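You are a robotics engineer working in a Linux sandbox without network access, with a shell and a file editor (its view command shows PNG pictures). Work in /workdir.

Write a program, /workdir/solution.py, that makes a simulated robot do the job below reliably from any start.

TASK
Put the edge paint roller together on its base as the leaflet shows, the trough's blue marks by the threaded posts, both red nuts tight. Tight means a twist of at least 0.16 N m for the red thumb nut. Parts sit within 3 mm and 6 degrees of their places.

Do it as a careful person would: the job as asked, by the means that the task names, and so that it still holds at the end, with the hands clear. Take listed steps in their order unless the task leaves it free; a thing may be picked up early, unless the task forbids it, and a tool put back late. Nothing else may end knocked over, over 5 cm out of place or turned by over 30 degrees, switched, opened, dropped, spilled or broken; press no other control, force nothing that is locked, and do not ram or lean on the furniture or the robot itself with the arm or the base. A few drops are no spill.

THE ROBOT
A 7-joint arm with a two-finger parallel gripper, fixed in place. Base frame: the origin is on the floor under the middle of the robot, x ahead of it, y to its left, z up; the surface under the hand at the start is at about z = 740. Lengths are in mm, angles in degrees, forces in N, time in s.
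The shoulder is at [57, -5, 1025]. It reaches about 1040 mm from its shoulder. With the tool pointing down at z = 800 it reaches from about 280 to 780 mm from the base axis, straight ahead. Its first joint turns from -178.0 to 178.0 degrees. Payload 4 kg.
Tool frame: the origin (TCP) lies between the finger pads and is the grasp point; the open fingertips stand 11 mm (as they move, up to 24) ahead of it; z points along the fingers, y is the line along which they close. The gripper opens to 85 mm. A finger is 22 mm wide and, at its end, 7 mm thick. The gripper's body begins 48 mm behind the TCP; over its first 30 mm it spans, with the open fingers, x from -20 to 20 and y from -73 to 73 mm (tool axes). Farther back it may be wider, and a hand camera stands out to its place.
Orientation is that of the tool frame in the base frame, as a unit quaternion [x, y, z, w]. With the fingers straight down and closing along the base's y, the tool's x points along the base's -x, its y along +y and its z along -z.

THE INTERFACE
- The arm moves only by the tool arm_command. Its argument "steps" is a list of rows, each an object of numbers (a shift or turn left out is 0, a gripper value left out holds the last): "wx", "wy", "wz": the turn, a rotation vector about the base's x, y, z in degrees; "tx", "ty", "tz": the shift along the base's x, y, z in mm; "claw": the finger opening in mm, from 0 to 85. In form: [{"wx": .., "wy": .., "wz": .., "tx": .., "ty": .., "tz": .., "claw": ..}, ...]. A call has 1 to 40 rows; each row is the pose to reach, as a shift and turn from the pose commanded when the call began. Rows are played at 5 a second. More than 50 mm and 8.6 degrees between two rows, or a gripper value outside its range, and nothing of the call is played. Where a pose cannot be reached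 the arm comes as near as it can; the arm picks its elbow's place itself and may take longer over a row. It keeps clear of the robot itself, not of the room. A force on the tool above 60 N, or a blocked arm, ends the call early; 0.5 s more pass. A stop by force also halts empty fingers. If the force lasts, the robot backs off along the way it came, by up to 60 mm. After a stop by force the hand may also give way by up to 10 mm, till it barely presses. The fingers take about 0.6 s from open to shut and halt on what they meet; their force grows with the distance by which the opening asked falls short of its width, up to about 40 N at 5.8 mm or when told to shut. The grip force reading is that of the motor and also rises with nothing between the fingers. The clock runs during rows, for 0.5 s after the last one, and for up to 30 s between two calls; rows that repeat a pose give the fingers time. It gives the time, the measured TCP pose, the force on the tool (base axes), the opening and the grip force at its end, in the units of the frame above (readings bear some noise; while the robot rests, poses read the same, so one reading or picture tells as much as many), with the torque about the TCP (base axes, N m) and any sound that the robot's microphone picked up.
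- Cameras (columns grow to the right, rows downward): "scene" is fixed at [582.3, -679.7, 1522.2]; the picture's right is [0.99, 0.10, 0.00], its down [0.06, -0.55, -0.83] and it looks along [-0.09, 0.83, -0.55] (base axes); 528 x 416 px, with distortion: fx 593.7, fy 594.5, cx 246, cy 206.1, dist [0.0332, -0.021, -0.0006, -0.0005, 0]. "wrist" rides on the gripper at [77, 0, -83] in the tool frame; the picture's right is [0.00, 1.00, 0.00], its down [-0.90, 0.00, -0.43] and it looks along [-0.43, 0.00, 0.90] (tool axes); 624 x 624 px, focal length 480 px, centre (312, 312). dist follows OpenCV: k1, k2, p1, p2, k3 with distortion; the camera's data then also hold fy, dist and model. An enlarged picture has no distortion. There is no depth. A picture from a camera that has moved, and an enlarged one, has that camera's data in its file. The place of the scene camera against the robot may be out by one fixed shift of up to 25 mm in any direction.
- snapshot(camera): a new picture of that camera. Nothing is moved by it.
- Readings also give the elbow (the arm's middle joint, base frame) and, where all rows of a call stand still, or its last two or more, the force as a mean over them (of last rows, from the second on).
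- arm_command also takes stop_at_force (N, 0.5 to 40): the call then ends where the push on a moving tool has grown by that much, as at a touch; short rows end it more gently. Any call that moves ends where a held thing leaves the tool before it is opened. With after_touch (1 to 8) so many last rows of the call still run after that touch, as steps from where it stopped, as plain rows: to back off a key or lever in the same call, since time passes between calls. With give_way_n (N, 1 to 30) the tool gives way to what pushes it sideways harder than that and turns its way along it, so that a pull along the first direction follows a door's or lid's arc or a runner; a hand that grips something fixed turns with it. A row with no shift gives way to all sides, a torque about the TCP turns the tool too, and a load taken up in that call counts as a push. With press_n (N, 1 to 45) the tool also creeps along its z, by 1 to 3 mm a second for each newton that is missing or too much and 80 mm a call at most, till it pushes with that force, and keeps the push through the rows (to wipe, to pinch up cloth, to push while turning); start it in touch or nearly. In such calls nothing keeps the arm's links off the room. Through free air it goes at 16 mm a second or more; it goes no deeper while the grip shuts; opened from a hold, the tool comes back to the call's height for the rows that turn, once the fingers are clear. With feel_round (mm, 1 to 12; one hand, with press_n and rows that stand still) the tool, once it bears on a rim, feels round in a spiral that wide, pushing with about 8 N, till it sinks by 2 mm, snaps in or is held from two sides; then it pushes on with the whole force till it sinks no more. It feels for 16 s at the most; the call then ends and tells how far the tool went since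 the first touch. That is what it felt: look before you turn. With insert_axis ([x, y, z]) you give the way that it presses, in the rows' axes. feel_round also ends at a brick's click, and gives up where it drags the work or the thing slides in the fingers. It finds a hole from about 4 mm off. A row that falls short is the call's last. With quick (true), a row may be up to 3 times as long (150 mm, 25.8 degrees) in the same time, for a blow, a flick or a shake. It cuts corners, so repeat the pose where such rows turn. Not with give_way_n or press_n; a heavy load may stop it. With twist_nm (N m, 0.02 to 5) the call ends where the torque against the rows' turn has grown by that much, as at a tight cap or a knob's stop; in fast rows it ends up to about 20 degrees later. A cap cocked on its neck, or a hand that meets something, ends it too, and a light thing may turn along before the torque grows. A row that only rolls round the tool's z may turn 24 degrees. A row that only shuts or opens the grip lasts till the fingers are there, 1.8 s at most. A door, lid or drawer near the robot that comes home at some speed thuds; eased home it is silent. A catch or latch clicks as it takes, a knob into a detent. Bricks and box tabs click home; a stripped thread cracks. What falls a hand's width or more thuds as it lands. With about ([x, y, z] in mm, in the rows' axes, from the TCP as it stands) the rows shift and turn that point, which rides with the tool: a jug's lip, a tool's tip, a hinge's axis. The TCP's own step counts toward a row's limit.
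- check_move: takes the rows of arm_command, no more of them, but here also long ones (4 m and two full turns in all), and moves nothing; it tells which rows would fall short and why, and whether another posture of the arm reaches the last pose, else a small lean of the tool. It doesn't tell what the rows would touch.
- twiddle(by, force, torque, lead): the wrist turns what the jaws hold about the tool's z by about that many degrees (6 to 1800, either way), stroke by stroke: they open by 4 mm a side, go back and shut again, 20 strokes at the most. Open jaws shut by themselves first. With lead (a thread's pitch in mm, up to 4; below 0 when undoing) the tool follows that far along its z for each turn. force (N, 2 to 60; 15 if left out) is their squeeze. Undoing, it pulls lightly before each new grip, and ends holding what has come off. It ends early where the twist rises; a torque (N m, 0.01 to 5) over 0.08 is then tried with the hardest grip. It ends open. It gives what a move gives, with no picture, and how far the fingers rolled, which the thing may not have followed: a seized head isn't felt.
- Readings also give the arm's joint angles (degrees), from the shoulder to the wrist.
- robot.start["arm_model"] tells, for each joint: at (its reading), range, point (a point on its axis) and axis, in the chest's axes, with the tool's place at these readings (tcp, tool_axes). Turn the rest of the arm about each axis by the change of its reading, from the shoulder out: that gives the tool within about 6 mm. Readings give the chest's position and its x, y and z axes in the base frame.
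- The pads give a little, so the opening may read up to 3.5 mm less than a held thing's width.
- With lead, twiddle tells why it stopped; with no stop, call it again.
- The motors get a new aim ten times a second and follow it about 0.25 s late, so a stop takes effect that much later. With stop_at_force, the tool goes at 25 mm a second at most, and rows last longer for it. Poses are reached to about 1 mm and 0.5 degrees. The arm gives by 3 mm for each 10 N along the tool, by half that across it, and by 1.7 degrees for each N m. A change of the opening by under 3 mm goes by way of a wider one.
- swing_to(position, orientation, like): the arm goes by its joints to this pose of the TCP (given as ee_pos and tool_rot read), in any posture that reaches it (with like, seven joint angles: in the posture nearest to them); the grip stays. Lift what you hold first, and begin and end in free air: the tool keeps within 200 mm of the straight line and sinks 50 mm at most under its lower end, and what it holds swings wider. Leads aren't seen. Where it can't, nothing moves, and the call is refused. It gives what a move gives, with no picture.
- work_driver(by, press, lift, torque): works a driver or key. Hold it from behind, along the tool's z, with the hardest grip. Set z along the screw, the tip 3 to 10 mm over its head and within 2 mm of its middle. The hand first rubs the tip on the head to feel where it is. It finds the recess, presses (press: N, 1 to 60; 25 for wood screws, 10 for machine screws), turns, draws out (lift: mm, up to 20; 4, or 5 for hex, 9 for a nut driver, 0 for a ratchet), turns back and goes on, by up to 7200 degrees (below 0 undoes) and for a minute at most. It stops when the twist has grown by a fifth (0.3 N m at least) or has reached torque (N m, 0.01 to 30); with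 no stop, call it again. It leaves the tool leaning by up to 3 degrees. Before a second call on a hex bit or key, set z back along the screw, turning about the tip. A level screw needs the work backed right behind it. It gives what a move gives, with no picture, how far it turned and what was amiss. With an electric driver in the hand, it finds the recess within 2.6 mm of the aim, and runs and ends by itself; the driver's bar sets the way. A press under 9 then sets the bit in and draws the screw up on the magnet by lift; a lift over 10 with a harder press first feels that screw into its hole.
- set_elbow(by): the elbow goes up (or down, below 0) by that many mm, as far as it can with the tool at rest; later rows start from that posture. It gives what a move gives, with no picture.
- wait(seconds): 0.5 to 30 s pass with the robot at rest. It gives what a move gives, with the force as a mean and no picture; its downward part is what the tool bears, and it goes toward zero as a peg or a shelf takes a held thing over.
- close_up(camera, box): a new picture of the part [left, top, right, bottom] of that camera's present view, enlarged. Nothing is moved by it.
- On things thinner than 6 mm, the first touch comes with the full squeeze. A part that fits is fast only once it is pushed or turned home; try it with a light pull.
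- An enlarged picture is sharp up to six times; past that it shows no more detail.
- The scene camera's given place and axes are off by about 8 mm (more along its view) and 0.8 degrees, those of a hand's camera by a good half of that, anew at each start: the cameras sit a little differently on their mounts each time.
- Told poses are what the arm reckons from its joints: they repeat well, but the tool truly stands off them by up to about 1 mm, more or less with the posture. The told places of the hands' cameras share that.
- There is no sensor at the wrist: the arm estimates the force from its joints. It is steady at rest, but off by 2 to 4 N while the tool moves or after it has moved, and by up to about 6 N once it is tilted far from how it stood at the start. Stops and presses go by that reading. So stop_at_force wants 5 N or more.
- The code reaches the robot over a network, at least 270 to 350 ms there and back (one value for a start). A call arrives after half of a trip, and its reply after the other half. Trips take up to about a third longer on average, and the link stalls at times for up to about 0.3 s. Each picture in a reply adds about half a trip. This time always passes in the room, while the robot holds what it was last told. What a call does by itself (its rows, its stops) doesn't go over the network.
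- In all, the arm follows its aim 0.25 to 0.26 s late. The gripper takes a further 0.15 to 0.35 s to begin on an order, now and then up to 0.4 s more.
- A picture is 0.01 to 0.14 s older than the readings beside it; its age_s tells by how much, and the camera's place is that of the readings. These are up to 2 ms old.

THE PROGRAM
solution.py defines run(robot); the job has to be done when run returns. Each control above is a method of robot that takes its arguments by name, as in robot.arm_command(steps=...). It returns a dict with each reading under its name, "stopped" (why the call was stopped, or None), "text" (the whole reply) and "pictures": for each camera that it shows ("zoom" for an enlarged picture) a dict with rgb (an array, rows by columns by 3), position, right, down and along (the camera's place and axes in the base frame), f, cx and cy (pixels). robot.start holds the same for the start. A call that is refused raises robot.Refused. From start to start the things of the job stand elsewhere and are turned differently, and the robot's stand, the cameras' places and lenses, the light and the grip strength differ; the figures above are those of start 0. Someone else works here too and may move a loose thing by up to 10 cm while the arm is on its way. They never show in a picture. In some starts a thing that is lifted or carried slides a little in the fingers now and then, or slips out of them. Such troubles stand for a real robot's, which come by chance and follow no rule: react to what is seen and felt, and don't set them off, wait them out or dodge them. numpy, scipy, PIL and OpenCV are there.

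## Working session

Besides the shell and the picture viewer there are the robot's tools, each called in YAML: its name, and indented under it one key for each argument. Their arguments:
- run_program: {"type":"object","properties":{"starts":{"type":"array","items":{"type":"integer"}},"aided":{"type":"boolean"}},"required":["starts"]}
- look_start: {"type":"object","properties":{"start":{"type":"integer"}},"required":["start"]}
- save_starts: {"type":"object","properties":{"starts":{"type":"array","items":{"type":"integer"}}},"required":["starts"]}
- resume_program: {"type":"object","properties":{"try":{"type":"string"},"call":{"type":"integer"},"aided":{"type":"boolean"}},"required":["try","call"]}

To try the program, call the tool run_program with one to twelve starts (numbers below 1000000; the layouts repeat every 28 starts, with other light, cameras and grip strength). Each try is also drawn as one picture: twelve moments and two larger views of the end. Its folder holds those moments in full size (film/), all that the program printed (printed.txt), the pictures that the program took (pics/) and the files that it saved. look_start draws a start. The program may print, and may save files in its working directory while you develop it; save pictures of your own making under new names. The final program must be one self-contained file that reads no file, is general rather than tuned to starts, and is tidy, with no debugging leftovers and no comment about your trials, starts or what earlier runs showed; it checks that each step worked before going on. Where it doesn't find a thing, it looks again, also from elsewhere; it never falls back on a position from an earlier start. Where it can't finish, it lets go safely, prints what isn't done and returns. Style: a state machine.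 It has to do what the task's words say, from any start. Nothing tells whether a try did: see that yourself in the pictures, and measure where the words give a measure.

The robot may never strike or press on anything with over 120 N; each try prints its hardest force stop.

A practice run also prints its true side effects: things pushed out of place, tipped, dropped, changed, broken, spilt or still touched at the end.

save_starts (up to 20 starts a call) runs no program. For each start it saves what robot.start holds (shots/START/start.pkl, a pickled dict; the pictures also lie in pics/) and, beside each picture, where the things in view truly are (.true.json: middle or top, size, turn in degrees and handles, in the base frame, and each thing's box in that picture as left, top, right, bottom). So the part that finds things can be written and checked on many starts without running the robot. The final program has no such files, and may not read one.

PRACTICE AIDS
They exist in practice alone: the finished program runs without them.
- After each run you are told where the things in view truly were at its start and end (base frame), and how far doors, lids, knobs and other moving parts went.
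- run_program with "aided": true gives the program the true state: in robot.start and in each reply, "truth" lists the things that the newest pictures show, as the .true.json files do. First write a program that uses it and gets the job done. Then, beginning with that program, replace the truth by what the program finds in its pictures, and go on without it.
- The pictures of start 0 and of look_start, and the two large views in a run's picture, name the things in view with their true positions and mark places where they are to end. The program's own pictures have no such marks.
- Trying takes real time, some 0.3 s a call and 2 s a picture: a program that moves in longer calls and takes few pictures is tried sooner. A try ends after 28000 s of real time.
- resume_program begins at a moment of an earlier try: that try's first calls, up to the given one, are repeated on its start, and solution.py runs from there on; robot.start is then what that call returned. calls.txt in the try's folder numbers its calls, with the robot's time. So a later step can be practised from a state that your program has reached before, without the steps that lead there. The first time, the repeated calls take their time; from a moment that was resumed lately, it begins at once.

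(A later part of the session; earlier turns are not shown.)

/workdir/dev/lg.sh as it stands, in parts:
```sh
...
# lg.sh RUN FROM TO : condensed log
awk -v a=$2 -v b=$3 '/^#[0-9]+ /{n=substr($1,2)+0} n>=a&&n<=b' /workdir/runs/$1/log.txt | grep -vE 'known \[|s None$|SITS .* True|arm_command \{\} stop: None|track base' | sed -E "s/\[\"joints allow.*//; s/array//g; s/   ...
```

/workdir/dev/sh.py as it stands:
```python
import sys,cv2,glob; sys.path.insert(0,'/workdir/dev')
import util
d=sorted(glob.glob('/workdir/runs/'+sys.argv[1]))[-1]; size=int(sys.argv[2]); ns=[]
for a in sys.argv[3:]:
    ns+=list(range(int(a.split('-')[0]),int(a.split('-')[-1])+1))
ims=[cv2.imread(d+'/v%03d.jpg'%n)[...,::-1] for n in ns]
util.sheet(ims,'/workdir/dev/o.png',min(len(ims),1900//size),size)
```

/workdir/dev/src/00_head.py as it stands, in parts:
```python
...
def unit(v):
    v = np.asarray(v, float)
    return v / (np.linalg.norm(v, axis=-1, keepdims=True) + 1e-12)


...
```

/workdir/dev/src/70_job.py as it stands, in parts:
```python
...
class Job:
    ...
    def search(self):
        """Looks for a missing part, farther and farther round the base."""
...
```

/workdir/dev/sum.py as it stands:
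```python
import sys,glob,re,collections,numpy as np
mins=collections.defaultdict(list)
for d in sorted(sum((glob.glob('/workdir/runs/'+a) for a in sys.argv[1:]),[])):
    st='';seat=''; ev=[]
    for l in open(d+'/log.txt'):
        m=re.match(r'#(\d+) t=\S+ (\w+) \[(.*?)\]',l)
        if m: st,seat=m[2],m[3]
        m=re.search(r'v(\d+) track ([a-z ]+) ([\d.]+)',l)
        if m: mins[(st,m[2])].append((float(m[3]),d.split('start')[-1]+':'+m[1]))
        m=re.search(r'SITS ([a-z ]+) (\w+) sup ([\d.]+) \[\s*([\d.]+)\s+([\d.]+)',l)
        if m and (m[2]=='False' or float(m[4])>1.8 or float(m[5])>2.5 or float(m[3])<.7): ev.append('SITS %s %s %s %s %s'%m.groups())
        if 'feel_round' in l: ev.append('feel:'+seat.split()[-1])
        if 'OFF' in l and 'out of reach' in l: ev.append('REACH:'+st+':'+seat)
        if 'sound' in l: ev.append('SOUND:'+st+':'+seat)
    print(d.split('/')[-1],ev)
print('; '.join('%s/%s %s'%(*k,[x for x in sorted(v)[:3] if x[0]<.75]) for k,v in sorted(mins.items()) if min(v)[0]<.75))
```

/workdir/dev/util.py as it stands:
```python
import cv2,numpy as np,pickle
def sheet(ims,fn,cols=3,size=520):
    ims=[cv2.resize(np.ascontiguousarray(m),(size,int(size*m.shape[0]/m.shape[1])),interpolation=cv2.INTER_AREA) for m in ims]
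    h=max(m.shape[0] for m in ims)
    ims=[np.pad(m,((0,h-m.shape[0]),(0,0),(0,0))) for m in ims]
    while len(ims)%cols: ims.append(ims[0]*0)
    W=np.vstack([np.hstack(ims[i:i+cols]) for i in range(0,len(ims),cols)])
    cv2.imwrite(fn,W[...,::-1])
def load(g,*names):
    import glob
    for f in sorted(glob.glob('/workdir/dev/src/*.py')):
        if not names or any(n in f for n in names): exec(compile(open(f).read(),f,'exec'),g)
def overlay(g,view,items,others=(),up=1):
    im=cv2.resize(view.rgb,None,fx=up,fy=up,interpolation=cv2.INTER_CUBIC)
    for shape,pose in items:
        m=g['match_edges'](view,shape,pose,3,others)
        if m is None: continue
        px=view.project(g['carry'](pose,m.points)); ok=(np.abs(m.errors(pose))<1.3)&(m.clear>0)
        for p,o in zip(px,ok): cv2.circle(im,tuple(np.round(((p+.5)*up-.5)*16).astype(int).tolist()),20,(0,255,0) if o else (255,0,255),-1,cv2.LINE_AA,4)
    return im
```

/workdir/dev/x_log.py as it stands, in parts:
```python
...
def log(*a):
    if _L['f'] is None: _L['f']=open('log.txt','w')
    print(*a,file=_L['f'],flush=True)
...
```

run_program:
  starts: [16,17,18,19,22,23,24,25,26,27]

```text
start 16: the program ran to its end; ended at 1069 s after 232 calls; force stops 0; side effects: none; picture: runs/035_start16/film.png
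truly, at the start (base frame, mm): roller base middle [585.0, 213.0, 780.0], turned -43.0 degrees; white paint trough middle [461.0, 174.0, 755.0], turned -134.0 degrees; roller cheek middle [304.0, 271.0, 763.0], turned -167.0 degrees; brass bearing middle [724.0, 243.0, 748.0], turned 61.0 degrees; black bearing keeper middle [668.0, 57.0, 758.0], turned -48.0 degrees; roller cheek middle [484.0, 313.0, 763.0], turned 161.0 degrees; brass bearing middle [549.0, 403.0, 748.0], turned -96.0 degrees; black bearing keeper middle [710.0, 9.0, 758.0], turned -48.0 degrees; grooved roller middle [812.0, 143.0, 768.0], turned -48.0 degrees; blue wiper middle [749.0, 86.0, 767.0], turned 42.0 degrees; trough lid middle [409.0, 105.0, 752.0], turned -39.0 degrees; red thumb nut middle [587.0, 10.0, 747.0], turned -161.0 degrees; red thumb nut middle [635.0, -82.0, 747.0], turned -68.0 degrees; brass cap nut middle [287.0, 396.0, 760.0], turned -45.0 degrees; brass handle collar middle [328.0, 433.0, 753.0], turned -45.0 degrees; brass cap nut middle [247.0, 436.0, 760.0], turned -45.0 degrees
truly, at the end (base frame, mm): roller base middle [585.0, 213.0, 780.0], turned -43.0 degrees; white paint trough middle [585.0, 213.0, 769.0], turned -43.0 degrees; roller cheek middle [625.0, 194.0, 777.0], turned 137.0 degrees; brass bearing middle [625.0, 194.0, 792.0], turned 137.0 degrees; black bearing keeper middle [564.0, 251.0, 804.0], turned -42.0 degrees; roller cheek middle [563.0, 251.0, 777.0], turned 137.0 degrees; brass bearing middle [562.0, 252.0, 792.0], turned -43.0 degrees; black bearing keeper middle [624.0, 194.0, 804.0], turned -43.0 degrees; grooved roller middle [594.0, 222.0, 793.0], turned -43.0 degrees; blue wiper middle [613.0, 243.0, 779.0], turned -43.0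 degrees; trough lid middle [563.0, 188.0, 790.0], turned -43.0 degrees; red thumb nut middle [580.0, 269.0, 815.0], turned -171.0 degrees; red thumb nut middle [641.0, 211.0, 815.0], turned -75.0 degrees; leaflet middle [832.0, 378.0, 873.0], turned -48.0 degrees; brass handle collar middle [328.0, 433.0, 753.0], turned -45.0 degrees; brass corner stud middle [360.0, 474.0, 753.0], turned -45.0 degrees
trough: the arm was stopped on its way (stopped in row 8: the held thing left the tool; the commanded pose is now the measured one)
All parts sit in their places and both nuts are tight.

start 17: the program ran to its end; ended at 1307 s after 323 calls; force stops 0; side effects: none; picture: runs/035_start17/film.png
truly, at the start (base frame, mm): roller base middle [475.0, 310.0, 780.0], turned -45.0 degrees; white paint trough middle [289.0, 314.0, 755.0], turned -39.0 degrees; roller cheek middle [349.0, 426.0, 763.0], turned 110.0 degrees; brass bearing middle [563.0, 370.0, 748.0], turned 169.0 degrees; black bearing keeper middle [566.0, 152.0, 758.0], turned -32.0 degrees; roller cheek middle [222.0, 363.0, 763.0], turned 18.0 degrees; brass bearing middle [430.0, 465.0, 748.0], turned -150.0 degrees; black bearing keeper middle [621.0, 119.0, 758.0], turned -32.0 degrees; grooved roller middle [680.0, 276.0, 768.0], turned -32.0 degrees; blue wiper middle [635.0, 204.0, 767.0], turned 58.0 degrees; trough lid middle [358.0, 226.0, 752.0], turned 125.0 degrees; red thumb nut middle [383.0, 154.0, 747.0], turned -81.0 degrees; red thumb nut middle [452.0, 85.0, 747.0], turned 68.0 degrees; roller parts board middle [635.0, 204.0, 750.0], turned -32.0 degrees; brass cap nut middle [181.0, 502.0, 760.0], turned -45.0 degrees; brass handle collar middle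 [222.0, 539.0, 753.0], turned -45.0 degrees
truly, at the end (base frame, mm): roller base middle [475.0, 310.0, 780.0], turned -45.0 degrees; white paint trough middle [475.0, 310.0, 769.0], turned -44.0 degrees; roller cheek middle [514.0, 289.0, 777.0], turned -44.0 degrees; brass bearing middle [514.0, 289.0, 792.0], turned 136.0 degrees; black bearing keeper middle [454.0, 348.0, 804.0], turned -44.0 degrees; roller cheek middle [454.0, 349.0, 777.0], turned -44.0 degrees; brass bearing middle [455.0, 348.0, 792.0], turned 135.0 degrees; black bearing keeper middle [515.0, 290.0, 804.0], turned -44.0 degrees; grooved roller middle [485.0, 318.0, 793.0], turned -45.0 degrees; blue wiper middle [503.0, 338.0, 779.0], turned -44.0 degrees; trough lid middle [453.0, 286.0, 790.0], turned 136.0 degrees; red thumb nut middle [531.0, 307.0, 815.0], turned -123.0 degrees; red thumb nut middle [471.0, 366.0, 815.0], turned 44.0 degrees; brass handle collar middle [222.0, 539.0, 753.0], turned -45.0 degrees; leaflet middle [680.0, 546.0, 873.0], turned -39.0 degrees; brass cap nut middle [181.0, 502.0, 760.0], turned -45.0 degrees
trough: the arm was stopped on its way (stopped in row 8: the held thing left the tool; the commanded pose is now the measured one)
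trough: the arm was stopped on its way (stopped in row 14: the held thing left the tool; the commanded pose is now the measured one)
right cheek: the arm was stopped on its way (stopped in row 11: the held thing left the tool; the commanded pose is now the measured one)
All parts sit in their places and both nuts are tight.

start 18: the program ran to its end; ended at 983 s after 206 calls; force stops 0; side effects: none; picture: runs/035_start18/film.png
truly, at the start (base frame, mm): roller base middle [537.0, 286.0, 780.0], turned -35.0 degrees; white paint trough middle [298.0, 368.0, 755.0], turned -85.0 degrees; roller cheek middle [468.0, 483.0, 763.0], turned -106.0 degrees; brass bearing middle [435.0, 350.0, 748.0], turned 52.0 degrees; black bearing keeper middle [637.0, 166.0, 758.0], turned -45.0 degrees; roller cheek middle [423.0, 564.0, 763.0], turned 112.0 degrees; brass bearing middle [655.0, 400.0, 748.0], turned 171.0 degrees; black bearing keeper middle [682.0, 121.0, 758.0], turned -45.0 degrees; grooved roller middle [776.0, 260.0, 768.0], turned -45.0 degrees; blue wiper middle [716.0, 200.0, 767.0], turned 45.0 degrees; trough lid middle [372.0, 254.0, 752.0], turned 122.0 degrees; red thumb nut middle [521.0, 70.0, 747.0], turned 72.0 degrees; red thumb nut middle [577.0, 125.0, 747.0], turned 113.0 degrees; roller parts board middle [716.0, 200.0, 750.0], turned -45.0 degrees
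truly, at the end (base frame, mm): roller base middle [538.0, 287.0, 780.0], turned -35.0 degrees; white paint trough middle [538.0, 287.0, 769.0], turned -35.0 degrees; roller cheek middle [511.0, 321.0, 777.0], turned 145.0 degrees; brass bearing middle [511.0, 321.0, 792.0], turned -35.0 degrees; black bearing keeper middle [511.0, 322.0, 804.0], turned -35.0 degrees; roller cheek middle [579.0, 272.0, 777.0], turned -35.0 degrees; brass bearing middle [580.0, 272.0, 792.0], turned 145.0 degrees; black bearing keeper middle [579.0, 273.0, 804.0], turned -35.0 degrees; grooved roller middle [546.0, 296.0, 793.0], turned -35.0 degrees; blue wiper middle [561.0, 320.0, 779.0], turned -35.0 degrees; trough lid middle [519.0, 261.0, 790.0], turned 145.0 degrees; red thumb nut middle [593.0, 293.0, 815.0], turned 51.0 degrees; red thumb nut middle [524.0, 341.0, 815.0], turned 110.0 degrees; brass handle collar middle [293.0, 539.0, 753.0], turned -45.0 degrees; brass cap nut middle [252.0, 502.0, 760.0], turned -45.0 degrees; leaflet middle [759.0, 532.0, 873.0], turned -44.0 degrees
All parts sit in their places and both nuts are tight.

start 19: the program ran to its end; ended at 981 s after 215 calls; force stops 0; side effects: none; picture: runs/035_start19/film.png
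truly, at the start (base frame, mm): roller base middle [478.0, 317.0, 780.0], turned -46.0 degrees; white paint trough middle [318.0, 338.0, 755.0], turned -52.0 degrees; roller cheek middle [410.0, 440.0, 763.0], turned -45.0 degrees; brass bearing middle [192.0, 371.0, 748.0], turned 115.0 degrees; black bearing keeper middle [519.0, 154.0, 758.0], turned -54.0 degrees; roller cheek middle [244.0, 456.0, 763.0], turned -96.0 degrees; brass bearing middle [357.0, 473.0, 748.0], turned -175.0 degrees; black bearing keeper middle [556.0, 103.0, 758.0], turned -54.0 degrees; grooved roller middle [671.0, 225.0, 768.0], turned -54.0 degrees; blue wiper middle [602.0, 175.0, 767.0], turned 36.0 degrees; trough lid middle [409.0, 583.0, 752.0], turned -106.0 degrees; red thumb nut middle [372.0, 221.0, 747.0], turned -56.0 degrees; red thumb nut middle [495.0, 47.0, 747.0], turned -133.0 degrees; brass cap nut middle [181.0, 502.0, 760.0], turned -45.0 degrees; brass handle collar middle [222.0, 539.0, 753.0], turned -45.0 degrees; brass corner stud middle [254.0, 580.0, 753.0], turned -45.0 degrees
truly, at the end (base frame, mm): roller base middle [479.0, 317.0, 780.0], turned -46.0 degrees; white paint trough middle [479.0, 316.0, 769.0], turned -46.0 degrees; roller cheek middle [458.0, 356.0, 777.0], turned -46.0 degrees; brass bearing middle [517.0, 294.0, 792.0], turned 134.0 degrees; black bearing keeper middle [458.0, 357.0, 804.0], turned -46.0 degrees; roller cheek middle [517.0, 294.0, 777.0], turned 134.0 degrees; brass bearing middle [457.0, 356.0, 792.0], turned 134.0 degrees; black bearing keeper middle [516.0, 296.0, 804.0], turned -46.0 degrees; grooved roller middle [485.0, 326.0, 793.0], turned -46.0 degrees; blue wiper middle [508.0, 344.0, 779.0],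 turned 134.0 degrees; trough lid middle [456.0, 293.0, 790.0], turned 134.0 degrees; red thumb nut middle [476.0, 373.0, 815.0], turned -75.0 degrees; red thumb nut middle [534.0, 312.0, 815.0], turned -150.0 degrees; leaflet middle [704.0, 491.0, 873.0], turned -47.0 degrees; brass handle collar middle [222.0, 539.0, 753.0], turned -45.0 degrees; brass cap nut middle [181.0, 502.0, 760.0], turned -45.0 degrees
All parts sit in their places and both nuts are tight.

start 22: the program ran to its end; ended at 1432 s after 353 calls; force stops 0; side effects: none; picture: runs/035_start22/film.png
truly, at the start (base frame, mm): roller base middle [537.0, 275.0, 780.0], turned -46.0 degrees; white paint trough middle [340.0, 446.0, 755.0], turned -147.0 degrees; roller cheek middle [492.0, 549.0, 763.0], turned -6.0 degrees; brass bearing middle [624.0, 330.0, 748.0], turned 123.0 degrees; black bearing keeper middle [593.0, 136.0, 758.0], turned -46.0 degrees; roller cheek middle [538.0, 472.0, 763.0], turned -163.0 degrees; brass bearing middle [640.0, 409.0, 748.0], turned -65.0 degrees; black bearing keeper middle [637.0, 90.0, 758.0], turned -46.0 degrees; grooved roller middle [734.0, 227.0, 768.0], turned -46.0 degrees; blue wiper middle [673.0, 168.0, 767.0], turned 44.0 degrees; trough lid middle [365.0, 299.0, 752.0], turned 7.0 degrees; red thumb nut middle [486.0, 116.0, 747.0], turned 99.0 degrees; red thumb nut middle [594.0, 18.0, 747.0], turned -156.0 degrees; roller parts board middle [673.0, 168.0, 750.0], turned -46.0 degrees
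truly, at the end (base frame, mm): roller base middle [537.0, 276.0, 780.0], turned -46.0 degrees; white paint trough middle [537.0, 275.0, 769.0], turned -46.0 degrees; roller cheek middle [575.0, 254.0, 777.0], turned -46.0 degrees; brass bearing middle [518.0, 316.0, 792.0], turned 135.0 degrees; black bearing keeper middle [517.0, 315.0, 804.0], turned -46.0 degrees; roller cheek middle [518.0, 316.0, 777.0], turned 135.0 degrees; brass bearing middle [575.0, 254.0, 792.0], turned -46.0 degrees; black bearing keeper middle [575.0, 254.0, 804.0], turned -46.0 degrees; grooved roller middle [547.0, 285.0, 793.0], turned -47.0 degrees; blue wiper middle [566.0, 304.0, 779.0], turned -46.0 degrees; trough lid middle [514.0, 253.0, 790.0], turned -46.0 degrees; red thumb nut middle [535.0, 331.0, 815.0], turned 78.0 degrees; red thumb nut middle [593.0, 271.0, 815.0], turned -175.0 degrees; roller parts board middle [673.0, 168.0, 750.0], turned -46.0 degrees; leaflet middle [742.0, 556.0, 873.0], turned -44.0 degrees; brass handle collar middle [293.0, 539.0, 753.0], turned -45.0 degrees
wiper: it does not go in
wiper: it does not go in
wiper: it does not go in
wiper: it does not go in
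right nut: the fingers did not close on it as planned
All parts sit in their places and both nuts are tight.

start 23: the program ran to its end; ended at 1173 s after 289 calls; force stops 0; side effects: none; picture: runs/035_start23/film.png
truly, at the start (base frame, mm): roller base middle [595.0, 173.0, 780.0], turned -31.0 degrees; white paint trough middle [401.0, 169.0, 755.0], turned -139.0 degrees; roller cheek middle [536.0, 443.0, 763.0], turned -178.0 degrees; brass bearing middle [701.0, 311.0, 748.0], turned 70.0 degrees; black bearing keeper middle [701.0, 18.0, 758.0], turned -40.0 degrees; roller cheek middle [451.0, 287.0, 763.0], turned 150.0 degrees; brass bearing middle [485.0, 381.0, 748.0], turned -31.0 degrees; black bearing keeper middle [750.0, -23.0, 758.0], turned -40.0 degrees; grooved roller middle [831.0, 124.0, 768.0], turned -40.0 degrees; blue wiper middle [777.0, 59.0, 767.0], turned 50.0 degrees; trough lid middle [536.0, 49.0, 752.0], turned -39.0 degrees; red thumb nut middle [555.0, -19.0, 747.0], turned 133.0 degrees; red thumb nut middle [629.0, -87.0, 747.0], turned 105.0 degrees
truly, at the end (base frame, mm): roller base middle [595.0, 173.0, 780.0], turned -31.0 degrees; white paint trough middle [595.0, 173.0, 769.0], turned -31.0 degrees; roller cheek middle [637.0, 163.0, 777.0], turned 149.0 degrees; brass bearing middle [637.0, 162.0, 792.0], turned 148.0 degrees; black bearing keeper middle [566.0, 205.0, 804.0], turned -31.0 degrees; roller cheek middle [566.0, 206.0, 777.0], turned 150.0 degrees; brass bearing middle [566.0, 206.0, 792.0], turned -31.0 degrees; black bearing keeper middle [637.0, 163.0, 804.0], turned -31.0 degrees; grooved roller middle [602.0, 184.0, 793.0], turned -31.0 degrees; blue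 wiper middle [615.0, 208.0, 779.0], turned -30.0 degrees; trough lid middle [577.0, 145.0, 790.0], turned -31.0 degrees; red thumb nut middle [650.0, 184.0, 815.0], turned 126.0 degrees; red thumb nut middle [578.0, 226.0, 815.0], turned 123.0 degrees; brass handle collar middle [363.0, 398.0, 753.0], turned -45.0 degrees; brass corner stud middle [396.0, 439.0, 753.0], turned -45.0 degrees; brass cap nut middle [322.0, 361.0, 760.0], turned -45.0 degrees
roller: it slipped out of the fingers
left keeper: the arm was stopped on its way (stopped in row 7: the held thing left the tool; the commanded pose is now the measured one)
left keeper: the arm was stopped on its way (stopped in row 7: the held thing left the tool; the commanded pose is now the measured one)
All parts sit in their places and both nuts are tight.

start 24: the program ran to its end; ended at 1078 s after 231 calls; force stops 0; side effects: none; picture: runs/035_start24/film.png
truly, at the start (base frame, mm): roller base middle [568.0, 211.0, 780.0], turned -28.0 degrees; white paint trough middle [330.0, 268.0, 755.0], turned 37.0 degrees; roller cheek middle [448.0, 299.0, 763.0], turned -68.0 degrees; brass bearing middle [614.0, 420.0, 748.0], turned -157.0 degrees; black bearing keeper middle [663.0, 47.0, 758.0], turned -50.0 degrees; roller cheek middle [714.0, 265.0, 763.0], turned 79.0 degrees; brass bearing middle [478.0, 384.0, 748.0], turned 177.0 degrees; black bearing keeper middle [705.0, -2.0, 758.0], turned -50.0 degrees; grooved roller middle [810.0, 129.0, 768.0], turned -50.0 degrees; blue wiper middle [745.0, 74.0, 767.0], turned 40.0 degrees; trough lid middle [412.0, 416.0, 752.0], turned -127.0 degrees; red thumb nut middle [513.0, 94.0, 747.0], turned -173.0 degrees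; red thumb nut middle [603.0, -32.0, 747.0], turned -51.0 degrees; roller parts board middle [745.0, 74.0, 750.0], turned -50.0 degrees
truly, at the end (base frame, mm): roller base middle [568.0, 211.0, 780.0], turned -28.0 degrees; white paint trough middle [569.0, 211.0, 769.0], turned -28.0 degrees; roller cheek middle [536.0, 243.0, 777.0], turned 152.0 degrees; brass bearing middle [612.0, 203.0, 792.0], turned 152.0 degrees; black bearing keeper middle [538.0, 242.0, 804.0], turned -28.0 degrees; roller cheek middle [611.0, 202.0, 777.0], turned -28.0 degrees; brass bearing middle [536.0, 243.0, 792.0], turned 152.0 degrees; black bearing keeper middle [611.0, 203.0, 804.0], turned -30.0 degrees; grooved roller middle [573.0, 223.0, 793.0], turned -28.0 degrees; blue wiper middle [588.0, 247.0, 779.0], turned -28.0 degrees; trough lid middle [553.0, 183.0, 790.0], turned 152.0 degrees; red thumb nut middle [622.0, 224.0, 815.0], turned 168.0 degrees; red thumb nut middle [548.0, 263.0, 815.0], turned -65.0 degrees; brass handle collar middle [328.0, 433.0, 753.0], turned -45.0 degrees; brass corner stud middle [360.0, 474.0, 753.0], turned -45.0 degrees; brass cap nut middle [287.0, 396.0, 760.0], turned -45.0 degrees
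All parts sit in their places and both nuts are tight.

start 25: the program ran to its end; ended at 1412 s after 366 calls; force stops 0; side effects: none; picture: runs/035_start25/film.png
truly, at the start (base frame, mm): roller base middle [572.0, 282.0, 780.0], turned -14.0 degrees; white paint trough middle [429.0, 182.0, 755.0], turned 111.0 degrees; roller cheek middle [365.0, 413.0, 763.0], turned 99.0 degrees; brass bearing middle [425.0, 519.0, 748.0], turned -44.0 degrees; black bearing keeper middle [653.0, 81.0, 758.0], turned -44.0 degrees; roller cheek middle [494.0, 415.0, 763.0], turned 137.0 degrees; brass bearing middle [357.0, 223.0, 748.0], turned -174.0 degrees; black bearing keeper middle [699.0, 36.0, 758.0], turned -44.0 degrees; grooved roller middle [790.0, 177.0, 768.0], turned -44.0 degrees; blue wiper middle [731.0, 116.0, 767.0], turned 46.0 degrees; trough lid middle [504.0, 47.0, 752.0], turned -36.0 degrees; red thumb nut middle [615.0, -2.0, 747.0], turned 137.0 degrees; red thumb nut middle [658.0, -27.0, 747.0], turned 27.0 degrees
truly, at the end (base frame, mm): roller base middle [573.0, 282.0, 780.0], turned -14.0 degrees; white paint trough middle [573.0, 282.0, 769.0], turned -14.0 degrees; roller cheek middle [616.0, 284.0, 777.0], turned -14.0 degrees; brass bearing middle [616.0, 285.0, 792.0], turned -14.0 degrees; black bearing keeper middle [617.0, 285.0, 804.0], turned -14.0 degrees; roller cheek middle [534.0, 306.0, 777.0], turned 166.0 degrees; brass bearing middle [534.0, 306.0, 792.0], turned 166.0 degrees; black bearing keeper middle [534.0, 305.0, 804.0], turned -14.0 degrees; grooved roller middle [575.0, 295.0, 793.0], turned -14.0 degrees; blue wiper middle [582.0, 321.0, 779.0], turned 165.0 degrees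; trough lid middle [565.0, 249.0, 790.0], turned -15.0 degrees; red thumb nut middle [541.0, 328.0, 815.0], turned 124.0 degrees; red thumb nut middle [622.0, 308.0, 815.0], turned 16.0 degrees; leaflet middle [737.0, 474.0, 873.0], turned -49.0 degrees; brass corner stud middle [325.0, 509.0, 753.0], turned -45.0 degrees; brass corner stud middle [357.0, 541.0, 753.0], turned -45.0 degrees
truly, parts that move: vanity case lid turns from 0 (shut) to 102 (open) degrees: 102 at the start, 102 to 102 on the way, 102 at the end
right cheek: the arm was stopped on its way (stopped in row 14: the held thing left the tool; the commanded pose is now the measured one)
right bearing: the arm was stopped on its way (stopped in row 13: the held thing left the tool; the commanded pose is now the measured one)
wiper: the arm was stopped on its way (stopped in row 19: the held thing left the tool; the commanded pose is now the measured one)
left keeper: the arm was stopped on its way (stopped in row 8: the held thing left the tool; the commanded pose is now the measured one)
right keeper: the arm was stopped on its way (stopped in row 8: the held thing left the tool; the commanded pose is now the measured one)
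All parts sit in their places and both nuts are tight.

start 26: the program ran to its end; ended at 928 s after 203 calls; force stops 0; side effects: none; picture: runs/035_start26/film.png
truly, at the start (base frame, mm): roller base middle [502.0, 277.0, 780.0], turned -50.0 degrees; white paint trough middle [355.0, 345.0, 755.0], turned -25.0 degrees; roller cheek middle [471.0, 442.0, 763.0], turned 80.0 degrees; brass bearing middle [540.0, 95.0, 748.0], turned -43.0 degrees; black bearing keeper middle [602.0, 149.0, 758.0], turned -48.0 degrees; roller cheek middle [364.0, 179.0, 763.0], turned 107.0 degrees; brass bearing middle [407.0, 541.0, 748.0], turned 127.0 degrees; black bearing keeper middle [645.0, 102.0, 758.0], turned -48.0 degrees; grooved roller middle [746.0, 235.0, 768.0], turned -48.0 degrees; blue wiper middle [683.0, 179.0, 767.0], turned 42.0 degrees; trough lid middle [597.0, 406.0, 752.0], turned 32.0 degrees; red thumb nut middle [437.0, 147.0, 747.0], turned -57.0 degrees; red thumb nut middle [488.0, 58.0, 747.0], turned -1.0 degrees; roller parts board middle [683.0, 179.0, 750.0], turned -48.0 degrees
truly, at the end (base frame, mm): roller base middle [502.0, 277.0, 780.0], turned -50.0 degrees; white paint trough middle [503.0, 277.0, 769.0], turned -50.0 degrees; roller cheek middle [484.0, 318.0, 777.0], turned 130.0 degrees; brass bearing middle [484.0, 318.0, 792.0], turned -50.0 degrees; black bearing keeper middle [539.0, 254.0, 804.0], turned -51.0 degrees; roller cheek middle [539.0, 252.0, 777.0], turned 130.0 degrees; brass bearing middle [539.0, 252.0, 792.0], turned 130.0 degrees; black bearing keeper middle [485.0, 318.0, 804.0], turned -50.0 degrees; grooved roller middle [510.0, 285.0, 793.0], turned -50.0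 degrees; blue wiper middle [534.0, 303.0, 779.0], turned 130.0 degrees; trough lid middle [479.0, 256.0, 790.0], turned -50.0 degrees; red thumb nut middle [504.0, 333.0, 815.0], turned -97.0 degrees; red thumb nut middle [557.0, 268.0, 815.0], turned 1.0 degrees; brass handle collar middle [257.0, 504.0, 753.0], turned -45.0 degrees; brass cap nut middle [216.0, 467.0, 760.0], turned -45.0 degrees; brass corner stud middle [290.0, 545.0, 753.0], turned -45.0 degrees
All parts sit in their places and both nuts are tight.

start 27: the program ran to its end; ended at 1048 s after 217 calls; force stops 0; side effects: none; picture: runs/035_start27/film.png
truly, at the start (base frame, mm): roller base middle [624.0, 254.0, 780.0], turned 29.0 degrees; white paint trough middle [463.0, 136.0, 755.0], turned -47.0 degrees; roller cheek middle [445.0, 339.0, 763.0], turned 1.0 degrees; brass bearing middle [587.0, 382.0, 748.0], turned -71.0 degrees; black bearing keeper middle [671.0, 21.0, 758.0], turned -41.0 degrees; roller cheek middle [815.0, 214.0, 763.0], turned 45.0 degrees; brass bearing middle [510.0, 91.0, 748.0], turned 115.0 degrees; black bearing keeper middle [719.0, -20.0, 758.0], turned -41.0 degrees; grooved roller middle [802.0, 126.0, 768.0], turned -41.0 degrees; blue wiper middle [747.0, 61.0, 767.0], turned 49.0 degrees; trough lid middle [551.0, 6.0, 752.0], turned -17.0 degrees; red thumb nut middle [646.0, -59.0, 747.0], turned 140.0 degrees; red thumb nut middle [676.0, -122.0, 747.0], turned -3.0 degrees; brass cap nut middle [322.0, 361.0, 760.0], turned -45.0 degrees; brass handle collar middle [363.0, 398.0, 753.0], turned -45.0 degrees; roller parts board middle [747.0, 61.0, 750.0], turned -41.0 degrees
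truly, at the end (base frame, mm): roller base middle [624.0, 255.0, 780.0], turned 29.0 degrees; white paint trough middle [623.0, 255.0, 769.0], turned 29.0 degrees; roller cheek middle [581.0, 245.0, 777.0], turned 29.0 degrees; brass bearing middle [581.0, 245.0, 792.0], turned -151.0 degrees; black bearing keeper middle [580.0, 246.0, 804.0], turned 29.0 degrees; roller cheek middle [654.0, 287.0, 777.0], turned 29.0 degrees; brass bearing middle [654.0, 287.0, 792.0], turned -150.0 degrees; black bearing keeper middle [654.0, 285.0, 804.0], turned 29.0 degrees; grooved roller middle [618.0, 266.0, 793.0], turned 30.0 degrees; blue wiper middle [604.0, 290.0, 779.0], turned 29.0 degrees; trough lid middle [637.0, 227.0, 790.0], turned 29.0 degrees; red thumb nut middle [569.0, 267.0, 815.0], turned 147.0 degrees; red thumb nut middle [642.0, 307.0, 815.0], turned -3.0 degrees; leaflet middle [782.0, 451.0, 873.0], turned -42.0 degrees; brass corner stud middle [428.0, 470.0, 753.0], turned -45.0 degrees; brass corner stud middle [396.0, 439.0, 753.0], turned -45.0 degrees
All parts sit in their places and both nuts are tight.
```

```bash
cd /workdir; python3 dev/sum.py '035*' | cut -c1-700; grep -n "\[wiper\]" runs/035_start22/log.txt | sed -n '1p;$p'; awk '/\[wiper\]/{p=1} /\[roller\]/{p=0} p' runs/035_start22/log.txt | grep -vE 'known \[|s None$|SITS .* True|arm_command \{\} stop: None|track base|cands' | sed -E "s/\[\"joints allow.*//; s/array//g; s/  +/ /g; s/'//g" | cut -c1-150 | head -90
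```

```text
035_start16 ['feel:keeper']
035_start17 ['feel:bearing', 'feel:keeper', 'SITS roller True 0.83 1.93 0.15']
035_start18 ['SITS roller True 0.95 2.31 0.66', 'feel:keeper', 'feel:lid']
035_start19 ['feel:bearing', 'feel:bearing', 'feel:wiper', 'feel:roller', 'SITS roller True 0.91 2.65 0.07', 'SITS roller True 0.92 2.66 0.03']
035_start22 ['feel:bearing', 'feel:bearing', 'feel:wiper', 'feel:wiper', 'feel:wiper', 'feel:wiper', 'feel:wiper', 'feel:wiper', 'feel:wiper', 'feel:wiper', 'feel:keeper']
035_start23 ['feel:bearing', 'feel:bearing', 'SITS right bearing True 0.91 2.01 0.51', 'feel:wiper', 'SITS right bearing True 0.80 1.96 0.42', 'feel:lid', 'SITS lid True 0.82 1.85 0.13', 'SITS lid True 0.85 1.93 0.1']
035_start24 ['feel:bearing', 'feel:wiper', 'feel:keeper', 'feel:keeper']
035_start25 ['feel:bearing', 'feel:bearing', 'feel:keeper']
035_start26 ['feel:wiper', 'feel:roller', 'SITS roller True 0.92 1.96 0.33']
035_start27 ['feel:bearing', 'feel:lid', 'SITS lid True 0.97 1.91 0.11', 'SITS trough True 0.69 1.36 0.31', 'SITS lid True 0.76 2.09 0.12']
align/base [(0.61, '24:68'), (0.64, '25:118'), (0.65, '26:41')]; align/lid [(0.74, '27:60')]; align/nut [(0.62, '26:50'), (0.69, '17:96')]; approach/roller [(0.73, '22:73')]; approach/wiper [(0.66, '22:70')]; verify/base [(0.65, '24:69'), (0.66, '27:62'), (0.68, '17:60')]
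135:#116 t=385 approach [wiper] w=26.9 
324:#239 t=762 choose [wiper] w=10.9 
#116 t=385 approach [wiper] w=26.9 
 v41 track wiper 0.85 [ 0.2 -0.35 0.04 0.06 0. -0.46]
#118 t=389 grasp [wiper] w=20.5 
 #119 arm_command {stop_at_force: 9} stop: None z 799.9 F [-0.8, -0.4, 1.5] w 20.5 0.1 {}
#120 t=395 transport [wiper] w=4.8 h=-12.2
 #121 arm_command {stop_at_force: 12} stop: None z 819.5 F [0.1, 0.1, -0.6] w 4.8 18.5 {}
#123 t=409 align [wiper] w=4.8 h=40.0
 v42 track None 0.90 [-0.18 -0.46 0.11 -0.07 0.09 0.46]
 v42 track trough 0.84 [-0.01 0.13 0.21 -0.2 -0. 0.01]
#124 t=409 insert [wiper] w=4.8 h=41.4
 #125 arm_command {stop_at_force: 7} stop: row 12: the force on the tool chan z 837.2 F [0.0, 0.5, 2.4] w 4.8 18.5 {}
 h=26.6 err [0.12 0.7 ]
 #126 arm_command {stop_at_force: 7} stop: row 5: the force on the tool chang z 837.1 F [0.3, 0.2, 2.3] w 4.8 18.1 {}
 h=26.5 err [0.19 0.63]
 #127 arm_command {press_n: 10, feel_round: 2.5, insert_axis: [0, 0, -1]} stop: None z 826.0 F [0.1, -0.1, 7.9] w 4.8 18.6 {the tool went since the fi
 h=15.4 err [0.41 1.36]
 h=15.7 err [0.31 1.14]
 OFF [-0.35 0.15 -3.25 -0.34 -0.23 0.36] q [ 9.1 58.9 -47.4 69.6 41.6 68.4 78.8] posture [131.43 60.07 105.69] 
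 #129 arm_command {stop_at_force: 7} stop: row 5: the force on the tool chang z 825.5 F [-0.1, -0.8, 1.3] w 4.8 18.3 {}
 h=14.9 err [0.02 0.61]
 #130 arm_command {press_n: 10, feel_round: 2.5, insert_axis: [0, 0, -1]} stop: None z 821.6 F [-4.2, -4.1, 9.0] w 5.1 18.3 {the tool went since the f
 h=11.0 err [1.16 2.48]
 h=11.0 err [1.34 1.35]
 OFF [ 0.79 1.25 -4.05 -0.09 -0.21 -0.51] q [ 10.2 58.9 -45.6 69.2 40.5 67.9 78.8] posture [131.25 60.12 105.3 ] 
 TROUBLE it does not go in
#131 t=454 recover [wiper] w=4.8 h=11.0
 #132 arm_command {stop_at_force: 12} stop: None z 836.0 F [0.3, -0.3, 1.3] w 4.8 19.3 {}
#132 t=456 transport [wiper] w=4.8 h=25.4
 #133 arm_command {stop_at_force: 12} stop: None z 856.7 F [0.0, -0.6, 0.1] w 4.8 18.2 {}
#134 t=461 align [wiper] w=4.8 h=39.8
 v43 track None 0.82 [ 5.84 -3.94 -0.28 -0.89 -0.54 1.44]
 v43 track trough 0.90 [-0.52 0.15 0.08 -0.04 -0.03 -0.17]
 v44 track None 0.78 [-0.52 0.84 -0.03 -0.28 0.16 -0.97]
 v44 track trough 0.89 [-0. 0.05 0.01 -0.01 0.06 0.01]
#137 t=463 insert [wiper] w=4.8 h=33.4
 #138 arm_command {stop_at_force: 7} stop: row 12: the force on the tool chan z 819.8 F [-0.5, 0.6, 1.4] w 4.8 18.4 {}
 h=12.3 err [-0.39 0.49]
 #139 arm_command {stop_at_force: 7} stop: row 5: the force on the tool chang z 819.6 F [0.5, 0.2, 2.8] w 4.8 18.8 {}
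 h=12.1 err [-0.52 -0.2 ]
 #140 arm_command {press_n: 10, feel_round: 2.5, insert_axis: [0, 0, -1]} stop: None z 817.1 F [4.0, 0.5, 12.1] w 5.1 18.7 {the tool went since the fi
 h=9.5 err [-1.24 -0.37]
 h=9.7 err [ 0.06 -0.51]
 OFF [-2.3 0.68 -5.35 -0.02 0.51 0.47] q [ 10.8 58.7 -42.7 68.6 37.9 67.5 79.7] posture [128.91 60.21 103.32] 
 h=10.0 err [ 0.36 -0.46]
 OFF [-1.66 -0.41 -1.19 -0.17 0.2 0. ] q [ 11. 58.9 -42.7 68.1 37.7 68. 79.9] posture [126.95 60.6 103.88] 
 TROUBLE it does not go in
#142 t=489 recover [wiper] w=4.8 h=10.0
 #143 arm_command {stop_at_force: 12} stop: None z 833.7 F [-0.7, 0.7, -0.2] w 4.8 18.4 {}
#143 t=491 put_down [wiper] w=4.8 h=26.2
#143 t=491 transport [wiper] w=4.8 h=43.1
 #144 arm_command {stop_at_force: 12} stop: None z 853.9 F [-0.5, 0.1, 0.3] w 4.8 18.8 {}
#146 t=504 align [wiper] w=4.8 h=14.1
 v45 track wiper 0.82 [ 0.31 0.32 -0.02 0.19 0.05 -3.56]
#147 t=504 lower [wiper] w=4.8 h=13.8
 #148 arm_command {stop_at_force: 5} stop: row 8: the force on the tool chang z 794.7 F [-0.6, 1.1, 2.6] w 4.8 19.0 {}
#148 t=508 release [wiper] w=4.8 h=0.0
#150 t=511 recover [wiper] w=10.9 
 review [465.95 413.72 765.09] 3 from v46
 MADE OUT v52 wiper [466.44 409.04 761.77] -> (([466.64, 409.16, 760.33]), ([ 0., -0., 1.]))
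 truth []
#166 t=548 inspect [wiper] w=85.1 
#170 t=558 choose [wiper] w=85.1 
 plan wiper [466.64 409.16 761.71] 4 96 [-0. 0. 1.] 0.1s cost 5.8 w 5/21 lean 0 -> 0
#170 t=558 approach [wiper] w=85.1 
 v55 track wiper 0.90 [-0.05 0.16 -0.03 -0.06 -0. 0.45]
#172 t=568 grasp [wiper] w=21.8 
 #173 arm_command {stop_at_force: 9} stop: None z 794.4 F [-1.5, -0.3, 2.5] w 21.8 0.0 {}
#174 t=573 transport [wiper] w=5.1 h=-16.8
 #175 arm_command {stop_at_force: 12} stop: None z 814.3 F [-0.7, 0.6, 0.5] w 4.8 18.7 {}
#177 t=586 align [wiper] w=4.8 h=40.7
 v56 track None 0.90 [-0.29 0.5 0.12 -0.05 0.09 0.63]
 v56 track trough 0.87 [-0.16 0.14 0.1 -0.09 0.07 0.02]
#178 t=586 insert [wiper] w=4.8 h=40.8
 #179 arm_command {stop_at_force: 7} stop: row 11: the force on the tool chan z 838.1 F [-1.2, 0.3, 2.0] w 4.8 18.6 {}
 h=26.5 err [0.27 0.32]
 #180 arm_command {stop_at_force: 7} stop: row 5: the force on the tool chang z 838.0 F [-1.7, 0.6, 2.7] w 4.8 18.9 {}
 h=26.4 err [0.35 0.67]
 #181 arm_command {press_n: 10, feel_round: 2.5, insert_axis: [0, 0, -1]} stop: row 2: it sank and bears again, or z 831.1 F [-0.6, 0.2, 3.8] w 4.8 18
 h=19.6 err [-1.77 1.12]
 #182 arm_command {stop_at_force: 7} stop: row 5: the force on the tool chang z 831.0 F [-0.8, -0.3, 2.6] w 4.8 18.7 {}
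 h=19.4 err [-1.96 1.02]
 #183 arm_command {press_n: 10, feel_round: 2.5, insert_axis: [0, 0, -1]} stop: row 2: it sank and bears again, or z 824.6 F [-1.3, 0.8, 1.3] w 4.8 17
 h=13.2 err [-3.63 1.17]
 #184 arm_command {stop_at_force: 7} stop: row 5: the force on the tool chang z 824.9 F [-0.8, 1.1, 4.1] w 4.8 18.5 {}
 h=13.4 err [-4.7 1.3]
 #185 arm_command {press_n: 10, feel_round: 2.5, insert_axis: [0, 0, -1]} stop: None z 820.5 F [-4.0, 0.5, 8.4] w 5.1 18.5 {the tool went since the fi
 h=9.0 err [-5.7 1.81]
 h=9.1 err [-5.71 1.69]
 OFF [ 1.3 -0.73 -3.68 0.43 -0.44 -0.03] q [ 5.7 61.5 -50.7 67.9 41.1 69.2 79.2] posture [124.05 62.14 107.52] 
 TROUBLE it does not go in
```

```bash
cd /workdir; awk '/^#186 /{p=1} /\[roller\]/{p=0} p' runs/035_start22/log.txt | grep -E 'track (None|trough)|h=.*err|insert|TROUBLE|feel' | sed -E "s/\[\"joints allow.*//; s/array//g; s/  +/ /g; s/'//g" | cut -c1-90 | head -40; grep -B8 -A3 "did not close" runs/035_start22/log.txt | sed -E "s/  +/ /g" | cut -c1-160; python3 dev/sh.py 035_start22 560 42 43 56 2>&1 | tail -2 | cut -c1-200
```

```text
 v57 track None 0.82 [ 4.88 -2.8 -0.38 -0.68 -0.73 -5.16]
 v57 track trough 0.88 [ 0.9 0.57 -0.02 0.02 0.06 -0.01]
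 v58 track None 0.80 [-1.1 1.09 -0.02 -0.31 0.12 -4.6 ]
 v58 track trough 0.87 [ 0.02 -0.04 -0.13 0.08 0.09 -0.02]
 v59 track None 0.77 [-0.02 0.05 -0.02 -0.11 -0.05 0.09]
 v59 track trough 0.88 [-0.05 0.11 -0.01 -0.03 0.04 0.08]
#194 t=636 insert [wiper] w=4.8 h=34.5
 h=16.9 err [-0.06 -0.15]
 h=16.6 err [0.02 0.34]
 #197 arm_command {press_n: 10, feel_round: 2.5, insert_axis: [0, 0, -1]} stop: row 2: it 
 h=9.7 err [-1.55 0.19]
 h=9.7 err [-1.33 0.4 ]
 #199 arm_command {press_n: 10, feel_round: 2.5, insert_axis: [0, 0, -1]} stop: None z 817
 h=6.8 err [-1.79 0.46]
 h=7.2 err [0.41 0.27]
 h=7.3 err [ 0.77 -0.27]
 TROUBLE it does not go in
 v71 track None 0.89 [-1.11 0.21 0.08 -0.24 0.11 0.87]
 v71 track trough 0.90 [-0.06 0.04 0.07 -0.09 0.01 0.02]
#235 t=753 insert [wiper] w=4.8 h=41.1
 h=0.7 err [-0.52 0.16]
#294 t=1097 choose [left nut] w=37.8 
 plan nut [595.16 18.83 748.2 ] 12 576 [0. 0. 1.] 0.5s cost 4.7 w 25/41 lean 0 -> 0
#294 t=1097 approach [right nut] w=37.8 
 v85 track nut 1.00 [-0.14 -0.12 -0.01 0. -0.01 1.46]
#296 t=1104 grasp [right nut] w=41.6 
 #297 arm_command {'stop_at_force': 9} stop: None z 768.1 F [-0.8, 0.4, 2.2] w 41.6 0.0 {}
 #298 arm_command {} stop: None z 768.6 F [-0.4, 1.4, 1.6] w 0.0 10.8 {}
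 #299 arm_command {} stop: None z 768.6 F [-1.3, 1.1, 1.7] w 41.3 0.1 {}
 TROUBLE the fingers did not close on it as planned
#299 t=1111 recover [right nut] w=41.3 
 #301 arm_command {} stop: None z 875.6 F [-0.9, 0.6, 1.3] w 84.8 0.2 {}
 review [595.08 18.67 748.2 ] 3 from v86
```

View /workdir/dev/o.png

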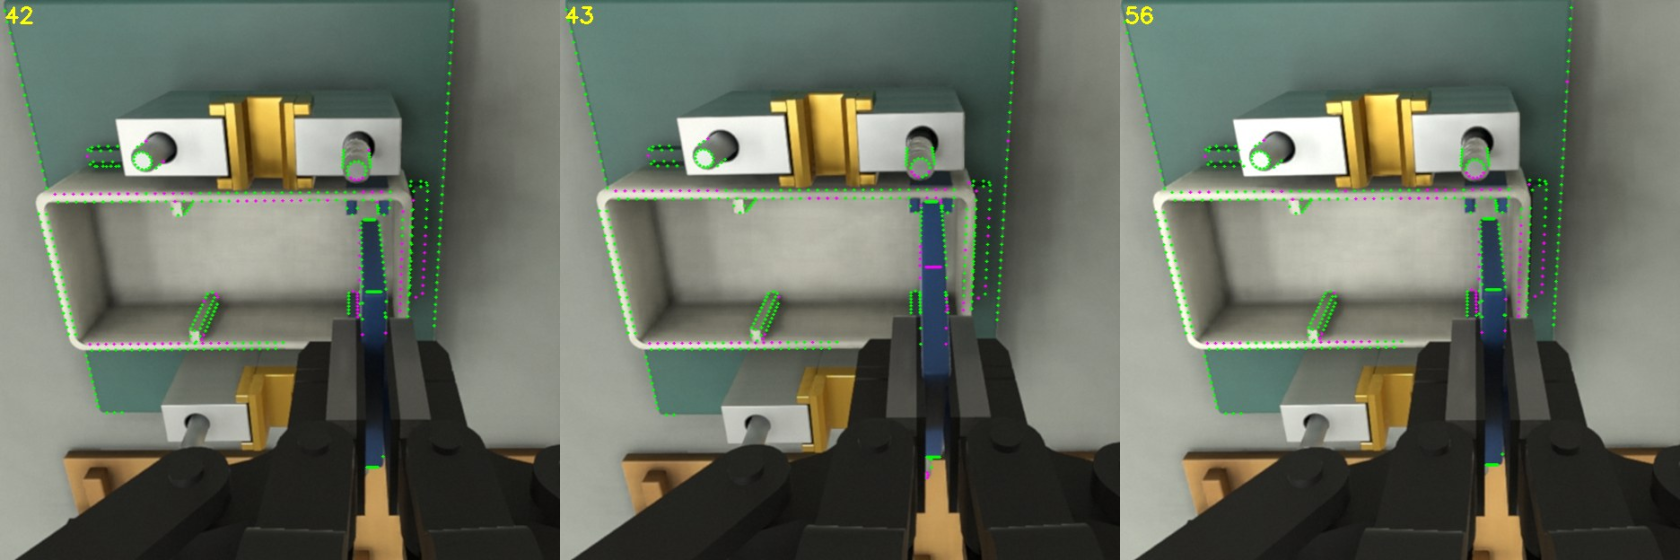

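```bash
cd /workdir; cat > dev/t_ins.py <<'EOF'
import sys,glob,re,collections,numpy as np
R=collections.defaultdict(list)
for d in sorted(sum((glob.glob('/workdir/runs/'+a+'/log.txt') for a in sys.argv[1:]),[])):
    cur=None
    for l in open(d):
        m=re.match(r'#(\d+) t=\S+ (\w+) \[(.*?)\]',l)
        if m:
            cur=None
            if m[2]=='insert': cur=[]; R[m[3].split()[-1]].append((d.split('/')[-2].replace('_start',':'),cur))
        m=re.search(r'h=(\S+) err \[\s*(\S+)\s+([^\s\]]+)',l)
        if m and cur is not None: cur.append(tuple(map(float,m.groups())))
for k,v in R.items():
    v=[(n,c) for n,c in v if c]; home=7.8 if k=='nut' else 1.7
    print(k,len(v),'caught',sum(c[0][0]>home for n,c in v),'failed',sum(c[-1][0]>home for n,c in v),'h',sorted(round(c[0][0]) for n,c in v if c[0][0]>home))
    if k=='wiper':
        for n,c in v:
            if c[0][0]>home: print('   ',n,c[0],c[-1],len(c))
EOF
python3 dev/t_ins.py '02[5-9]*' '03*' | cut -c1-220
```

```text
trough 18 caught 0 failed 0 h []
cheek 38 caught 4 failed 4 h [46, 46, 46, 46]
bearing 32 caught 19 failed 0 h [15, 15, 15, 16, 16, 16, 16, 16, 16, 16, 16, 16, 16, 16, 16, 16, 16, 16, 16]
wiper 21 caught 11 failed 5 h [12, 17, 25, 26, 26, 26, 26, 26, 27, 27, 27]
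    025:10 (25.7, -0.12, 0.54) (22.3, -1.47, 1.02) 4
    025:10 (26.8, -0.24, 0.36) (0.6, 2.38, 0.73) 3
    032:3 (25.0, -0.06, 0.24) (0.2, -0.45, 0.45) 2
    035:19 (26.1, -0.23, 0.42) (0.2, 0.02, 0.97) 4
    035:22 (26.6, 0.12, 0.7) (11.0, 1.34, 1.35) 7
    035:22 (12.3, -0.39, 0.49) (10.0, 0.36, -0.46) 5
    035:22 (26.5, 0.27, 0.32) (9.1, -5.71, 1.69) 8
    035:22 (16.9, -0.06, -0.15) (7.3, 0.77, -0.27) 7
    035:23 (26.4, -0.75, 0.72) (1.3, 2.3, -0.19) 3
    035:24 (26.5, 0.09, 0.24) (0.8, -2.39, 0.53) 3
    035:26 (26.9, -0.12, 0.55) (1.0, -0.59, -0.35) 5
roller 15 caught 4 failed 0 h [9, 10, 10, 10]
keeper 30 caught 11 failed 0 h [2, 2, 2, 3, 3, 3, 3, 3, 3, 19, 19]
nut 30 caught 0 failed 0 h []
lid 15 caught 3 failed 0 h [4, 6, 6]
```

```bash
cd /workdir; cat > dev/t_ins2.py <<'EOF'
from data import *
import re,collections
R=collections.defaultdict(list)
for d in sorted(sum((glob.glob('/workdir/runs/'+a+'/log.txt') for a in sys.argv[1:]),[])):
    cur=None; v=None
    for l in open(d):
        m=re.search(r' v(\d+) track',l)
        if m: v=int(m[1])
        m=re.match(r'#(\d+) t=\S+ (\w+) \[(.*?)\]',l)
        if m: cur=m[3].split()[-1] if m[2]=='insert' else None
        m=re.search(r'h=(\S+) err \[\s*(\S+)\s+([^\s\]]+)',l)
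        if m and cur:
            h,x,y=map(float,m.groups()); p=pickle.load(open(os.path.dirname(d)+'/v%03d.pkl'%v,'rb')); T=p['tool']; B=p['things'][0][1]
            e=T[:3,:2]@(x,y); out=unit((T[:3,3]-(57,-5,0))*(1,1,0))
            R[cur].append((h,e@out,e@np.cross(Z,out),*(e@B[:3,:2]),x,y,T[:3,0]@B[:3,0],T[:3,0]@B[:3,1])); 
            if cur=='cheek' and h>5: print(d)
            cur=None
np.set_printoptions(precision=2,suppress=True,linewidth=200)
for k in ('bearing','wiper'):
    a=np.array(R[k]); print(k,'h, radial, tang, bx, by, tx, ty, toolx.bx, toolx.by'); 
    for s in (a[:,0]>5,a[:,0]<5): print(a[s].mean(0)[1:7],a[s].std(0)[1:7])
print(np.array(R['wiper']))
EOF
cd dev; python3 t_ins2.py '02[5-9]*' '03*' | cut -c1-220
```

```text
/workdir/runs/028_start9/log.txt
/workdir/runs/028_start9/log.txt
/workdir/runs/028_start9/log.txt
/workdir/runs/028_start9/log.txt
bearing h, radial, tang, bx, by, tx, ty, toolx.bx, toolx.by
[ 0.14 -0.09  0.13 -0.01 -0.04 -0.14] [0.22 0.3  0.33 0.19 0.19 0.33]
[ 0.16 -0.01  0.09  0.09 -0.15 -0.01] [0.2  0.23 0.22 0.24 0.2  0.24]
wiper h, radial, tang, bx, by, tx, ty, toolx.bx, toolx.by
[ 0.25  0.04  0.01  0.06 -0.14  0.4 ] [0.46 0.18 0.29 0.46 0.26 0.23]
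[ 0.14  0.01  0.09 -0.12 -0.03 -0.06] [0.37 0.33 0.34 0.36 0.35 0.37]
[[25.7   0.55  0.06 -0.11 -0.54 -0.12  0.54  1.    0.01]
 [26.8   0.42 -0.11 -0.24 -0.36 -0.24  0.36  0.99  0.01]
 [ 1.2   0.86 -0.27 -0.15 -0.89  0.15 -0.89 -1.    0.  ]
 [ 0.4   0.18  0.37  0.29 -0.29  0.29  0.29  1.   -0.  ]
 [ 0.7  -0.37 -0.11  0.05 -0.38 -0.05 -0.38 -1.    0.  ]
 [ 0.6  -0.26  0.19 -0.27 -0.17  0.27 -0.17 -1.    0.  ]
 [25.    0.24 -0.07  0.06  0.24 -0.06  0.24 -1.    0.  ]
 [ 0.8   0.47 -0.07  0.25  0.4  -0.25  0.4  -1.   -0.  ]
 [ 0.8  -0.13  0.61 -0.62 -0.05  0.62 -0.05 -1.    0.  ]
 [ 0.2  -0.03 -0.36  0.32 -0.17 -0.32 -0.17 -1.   -0.01]
 [26.1  -0.44  0.18 -0.23 -0.42 -0.23  0.42  1.    0.  ]
 [26.6   0.66  0.27 -0.12  0.7   0.12  0.7  -1.    0.  ]
 [12.3   0.56 -0.27  0.39  0.49 -0.39  0.49 -1.    0.01]
 [26.5   0.26  0.33 -0.27  0.32  0.27  0.32 -1.    0.  ]
 [16.9  -0.13 -0.09  0.06 -0.15 -0.06 -0.15 -0.99  0.01]
 [ 0.7   0.27 -0.47  0.52  0.16 -0.52  0.16 -1.   -0.01]
 [26.4   1.03 -0.14  0.75  0.72 -0.75  0.72 -1.   -0.  ]
 [26.5   0.14  0.22 -0.09  0.24  0.09  0.24 -1.    0.  ]
 [ 0.7  -0.08 -0.08 -0.   -0.11  0.   -0.11 -1.    0.  ]
 [26.9  -0.56  0.05 -0.12 -0.55 -0.12  0.55  1.    0.  ]
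 [ 0.5   0.5   0.34  0.5   0.34 -0.5   0.34 -1.    0.  ]]
```

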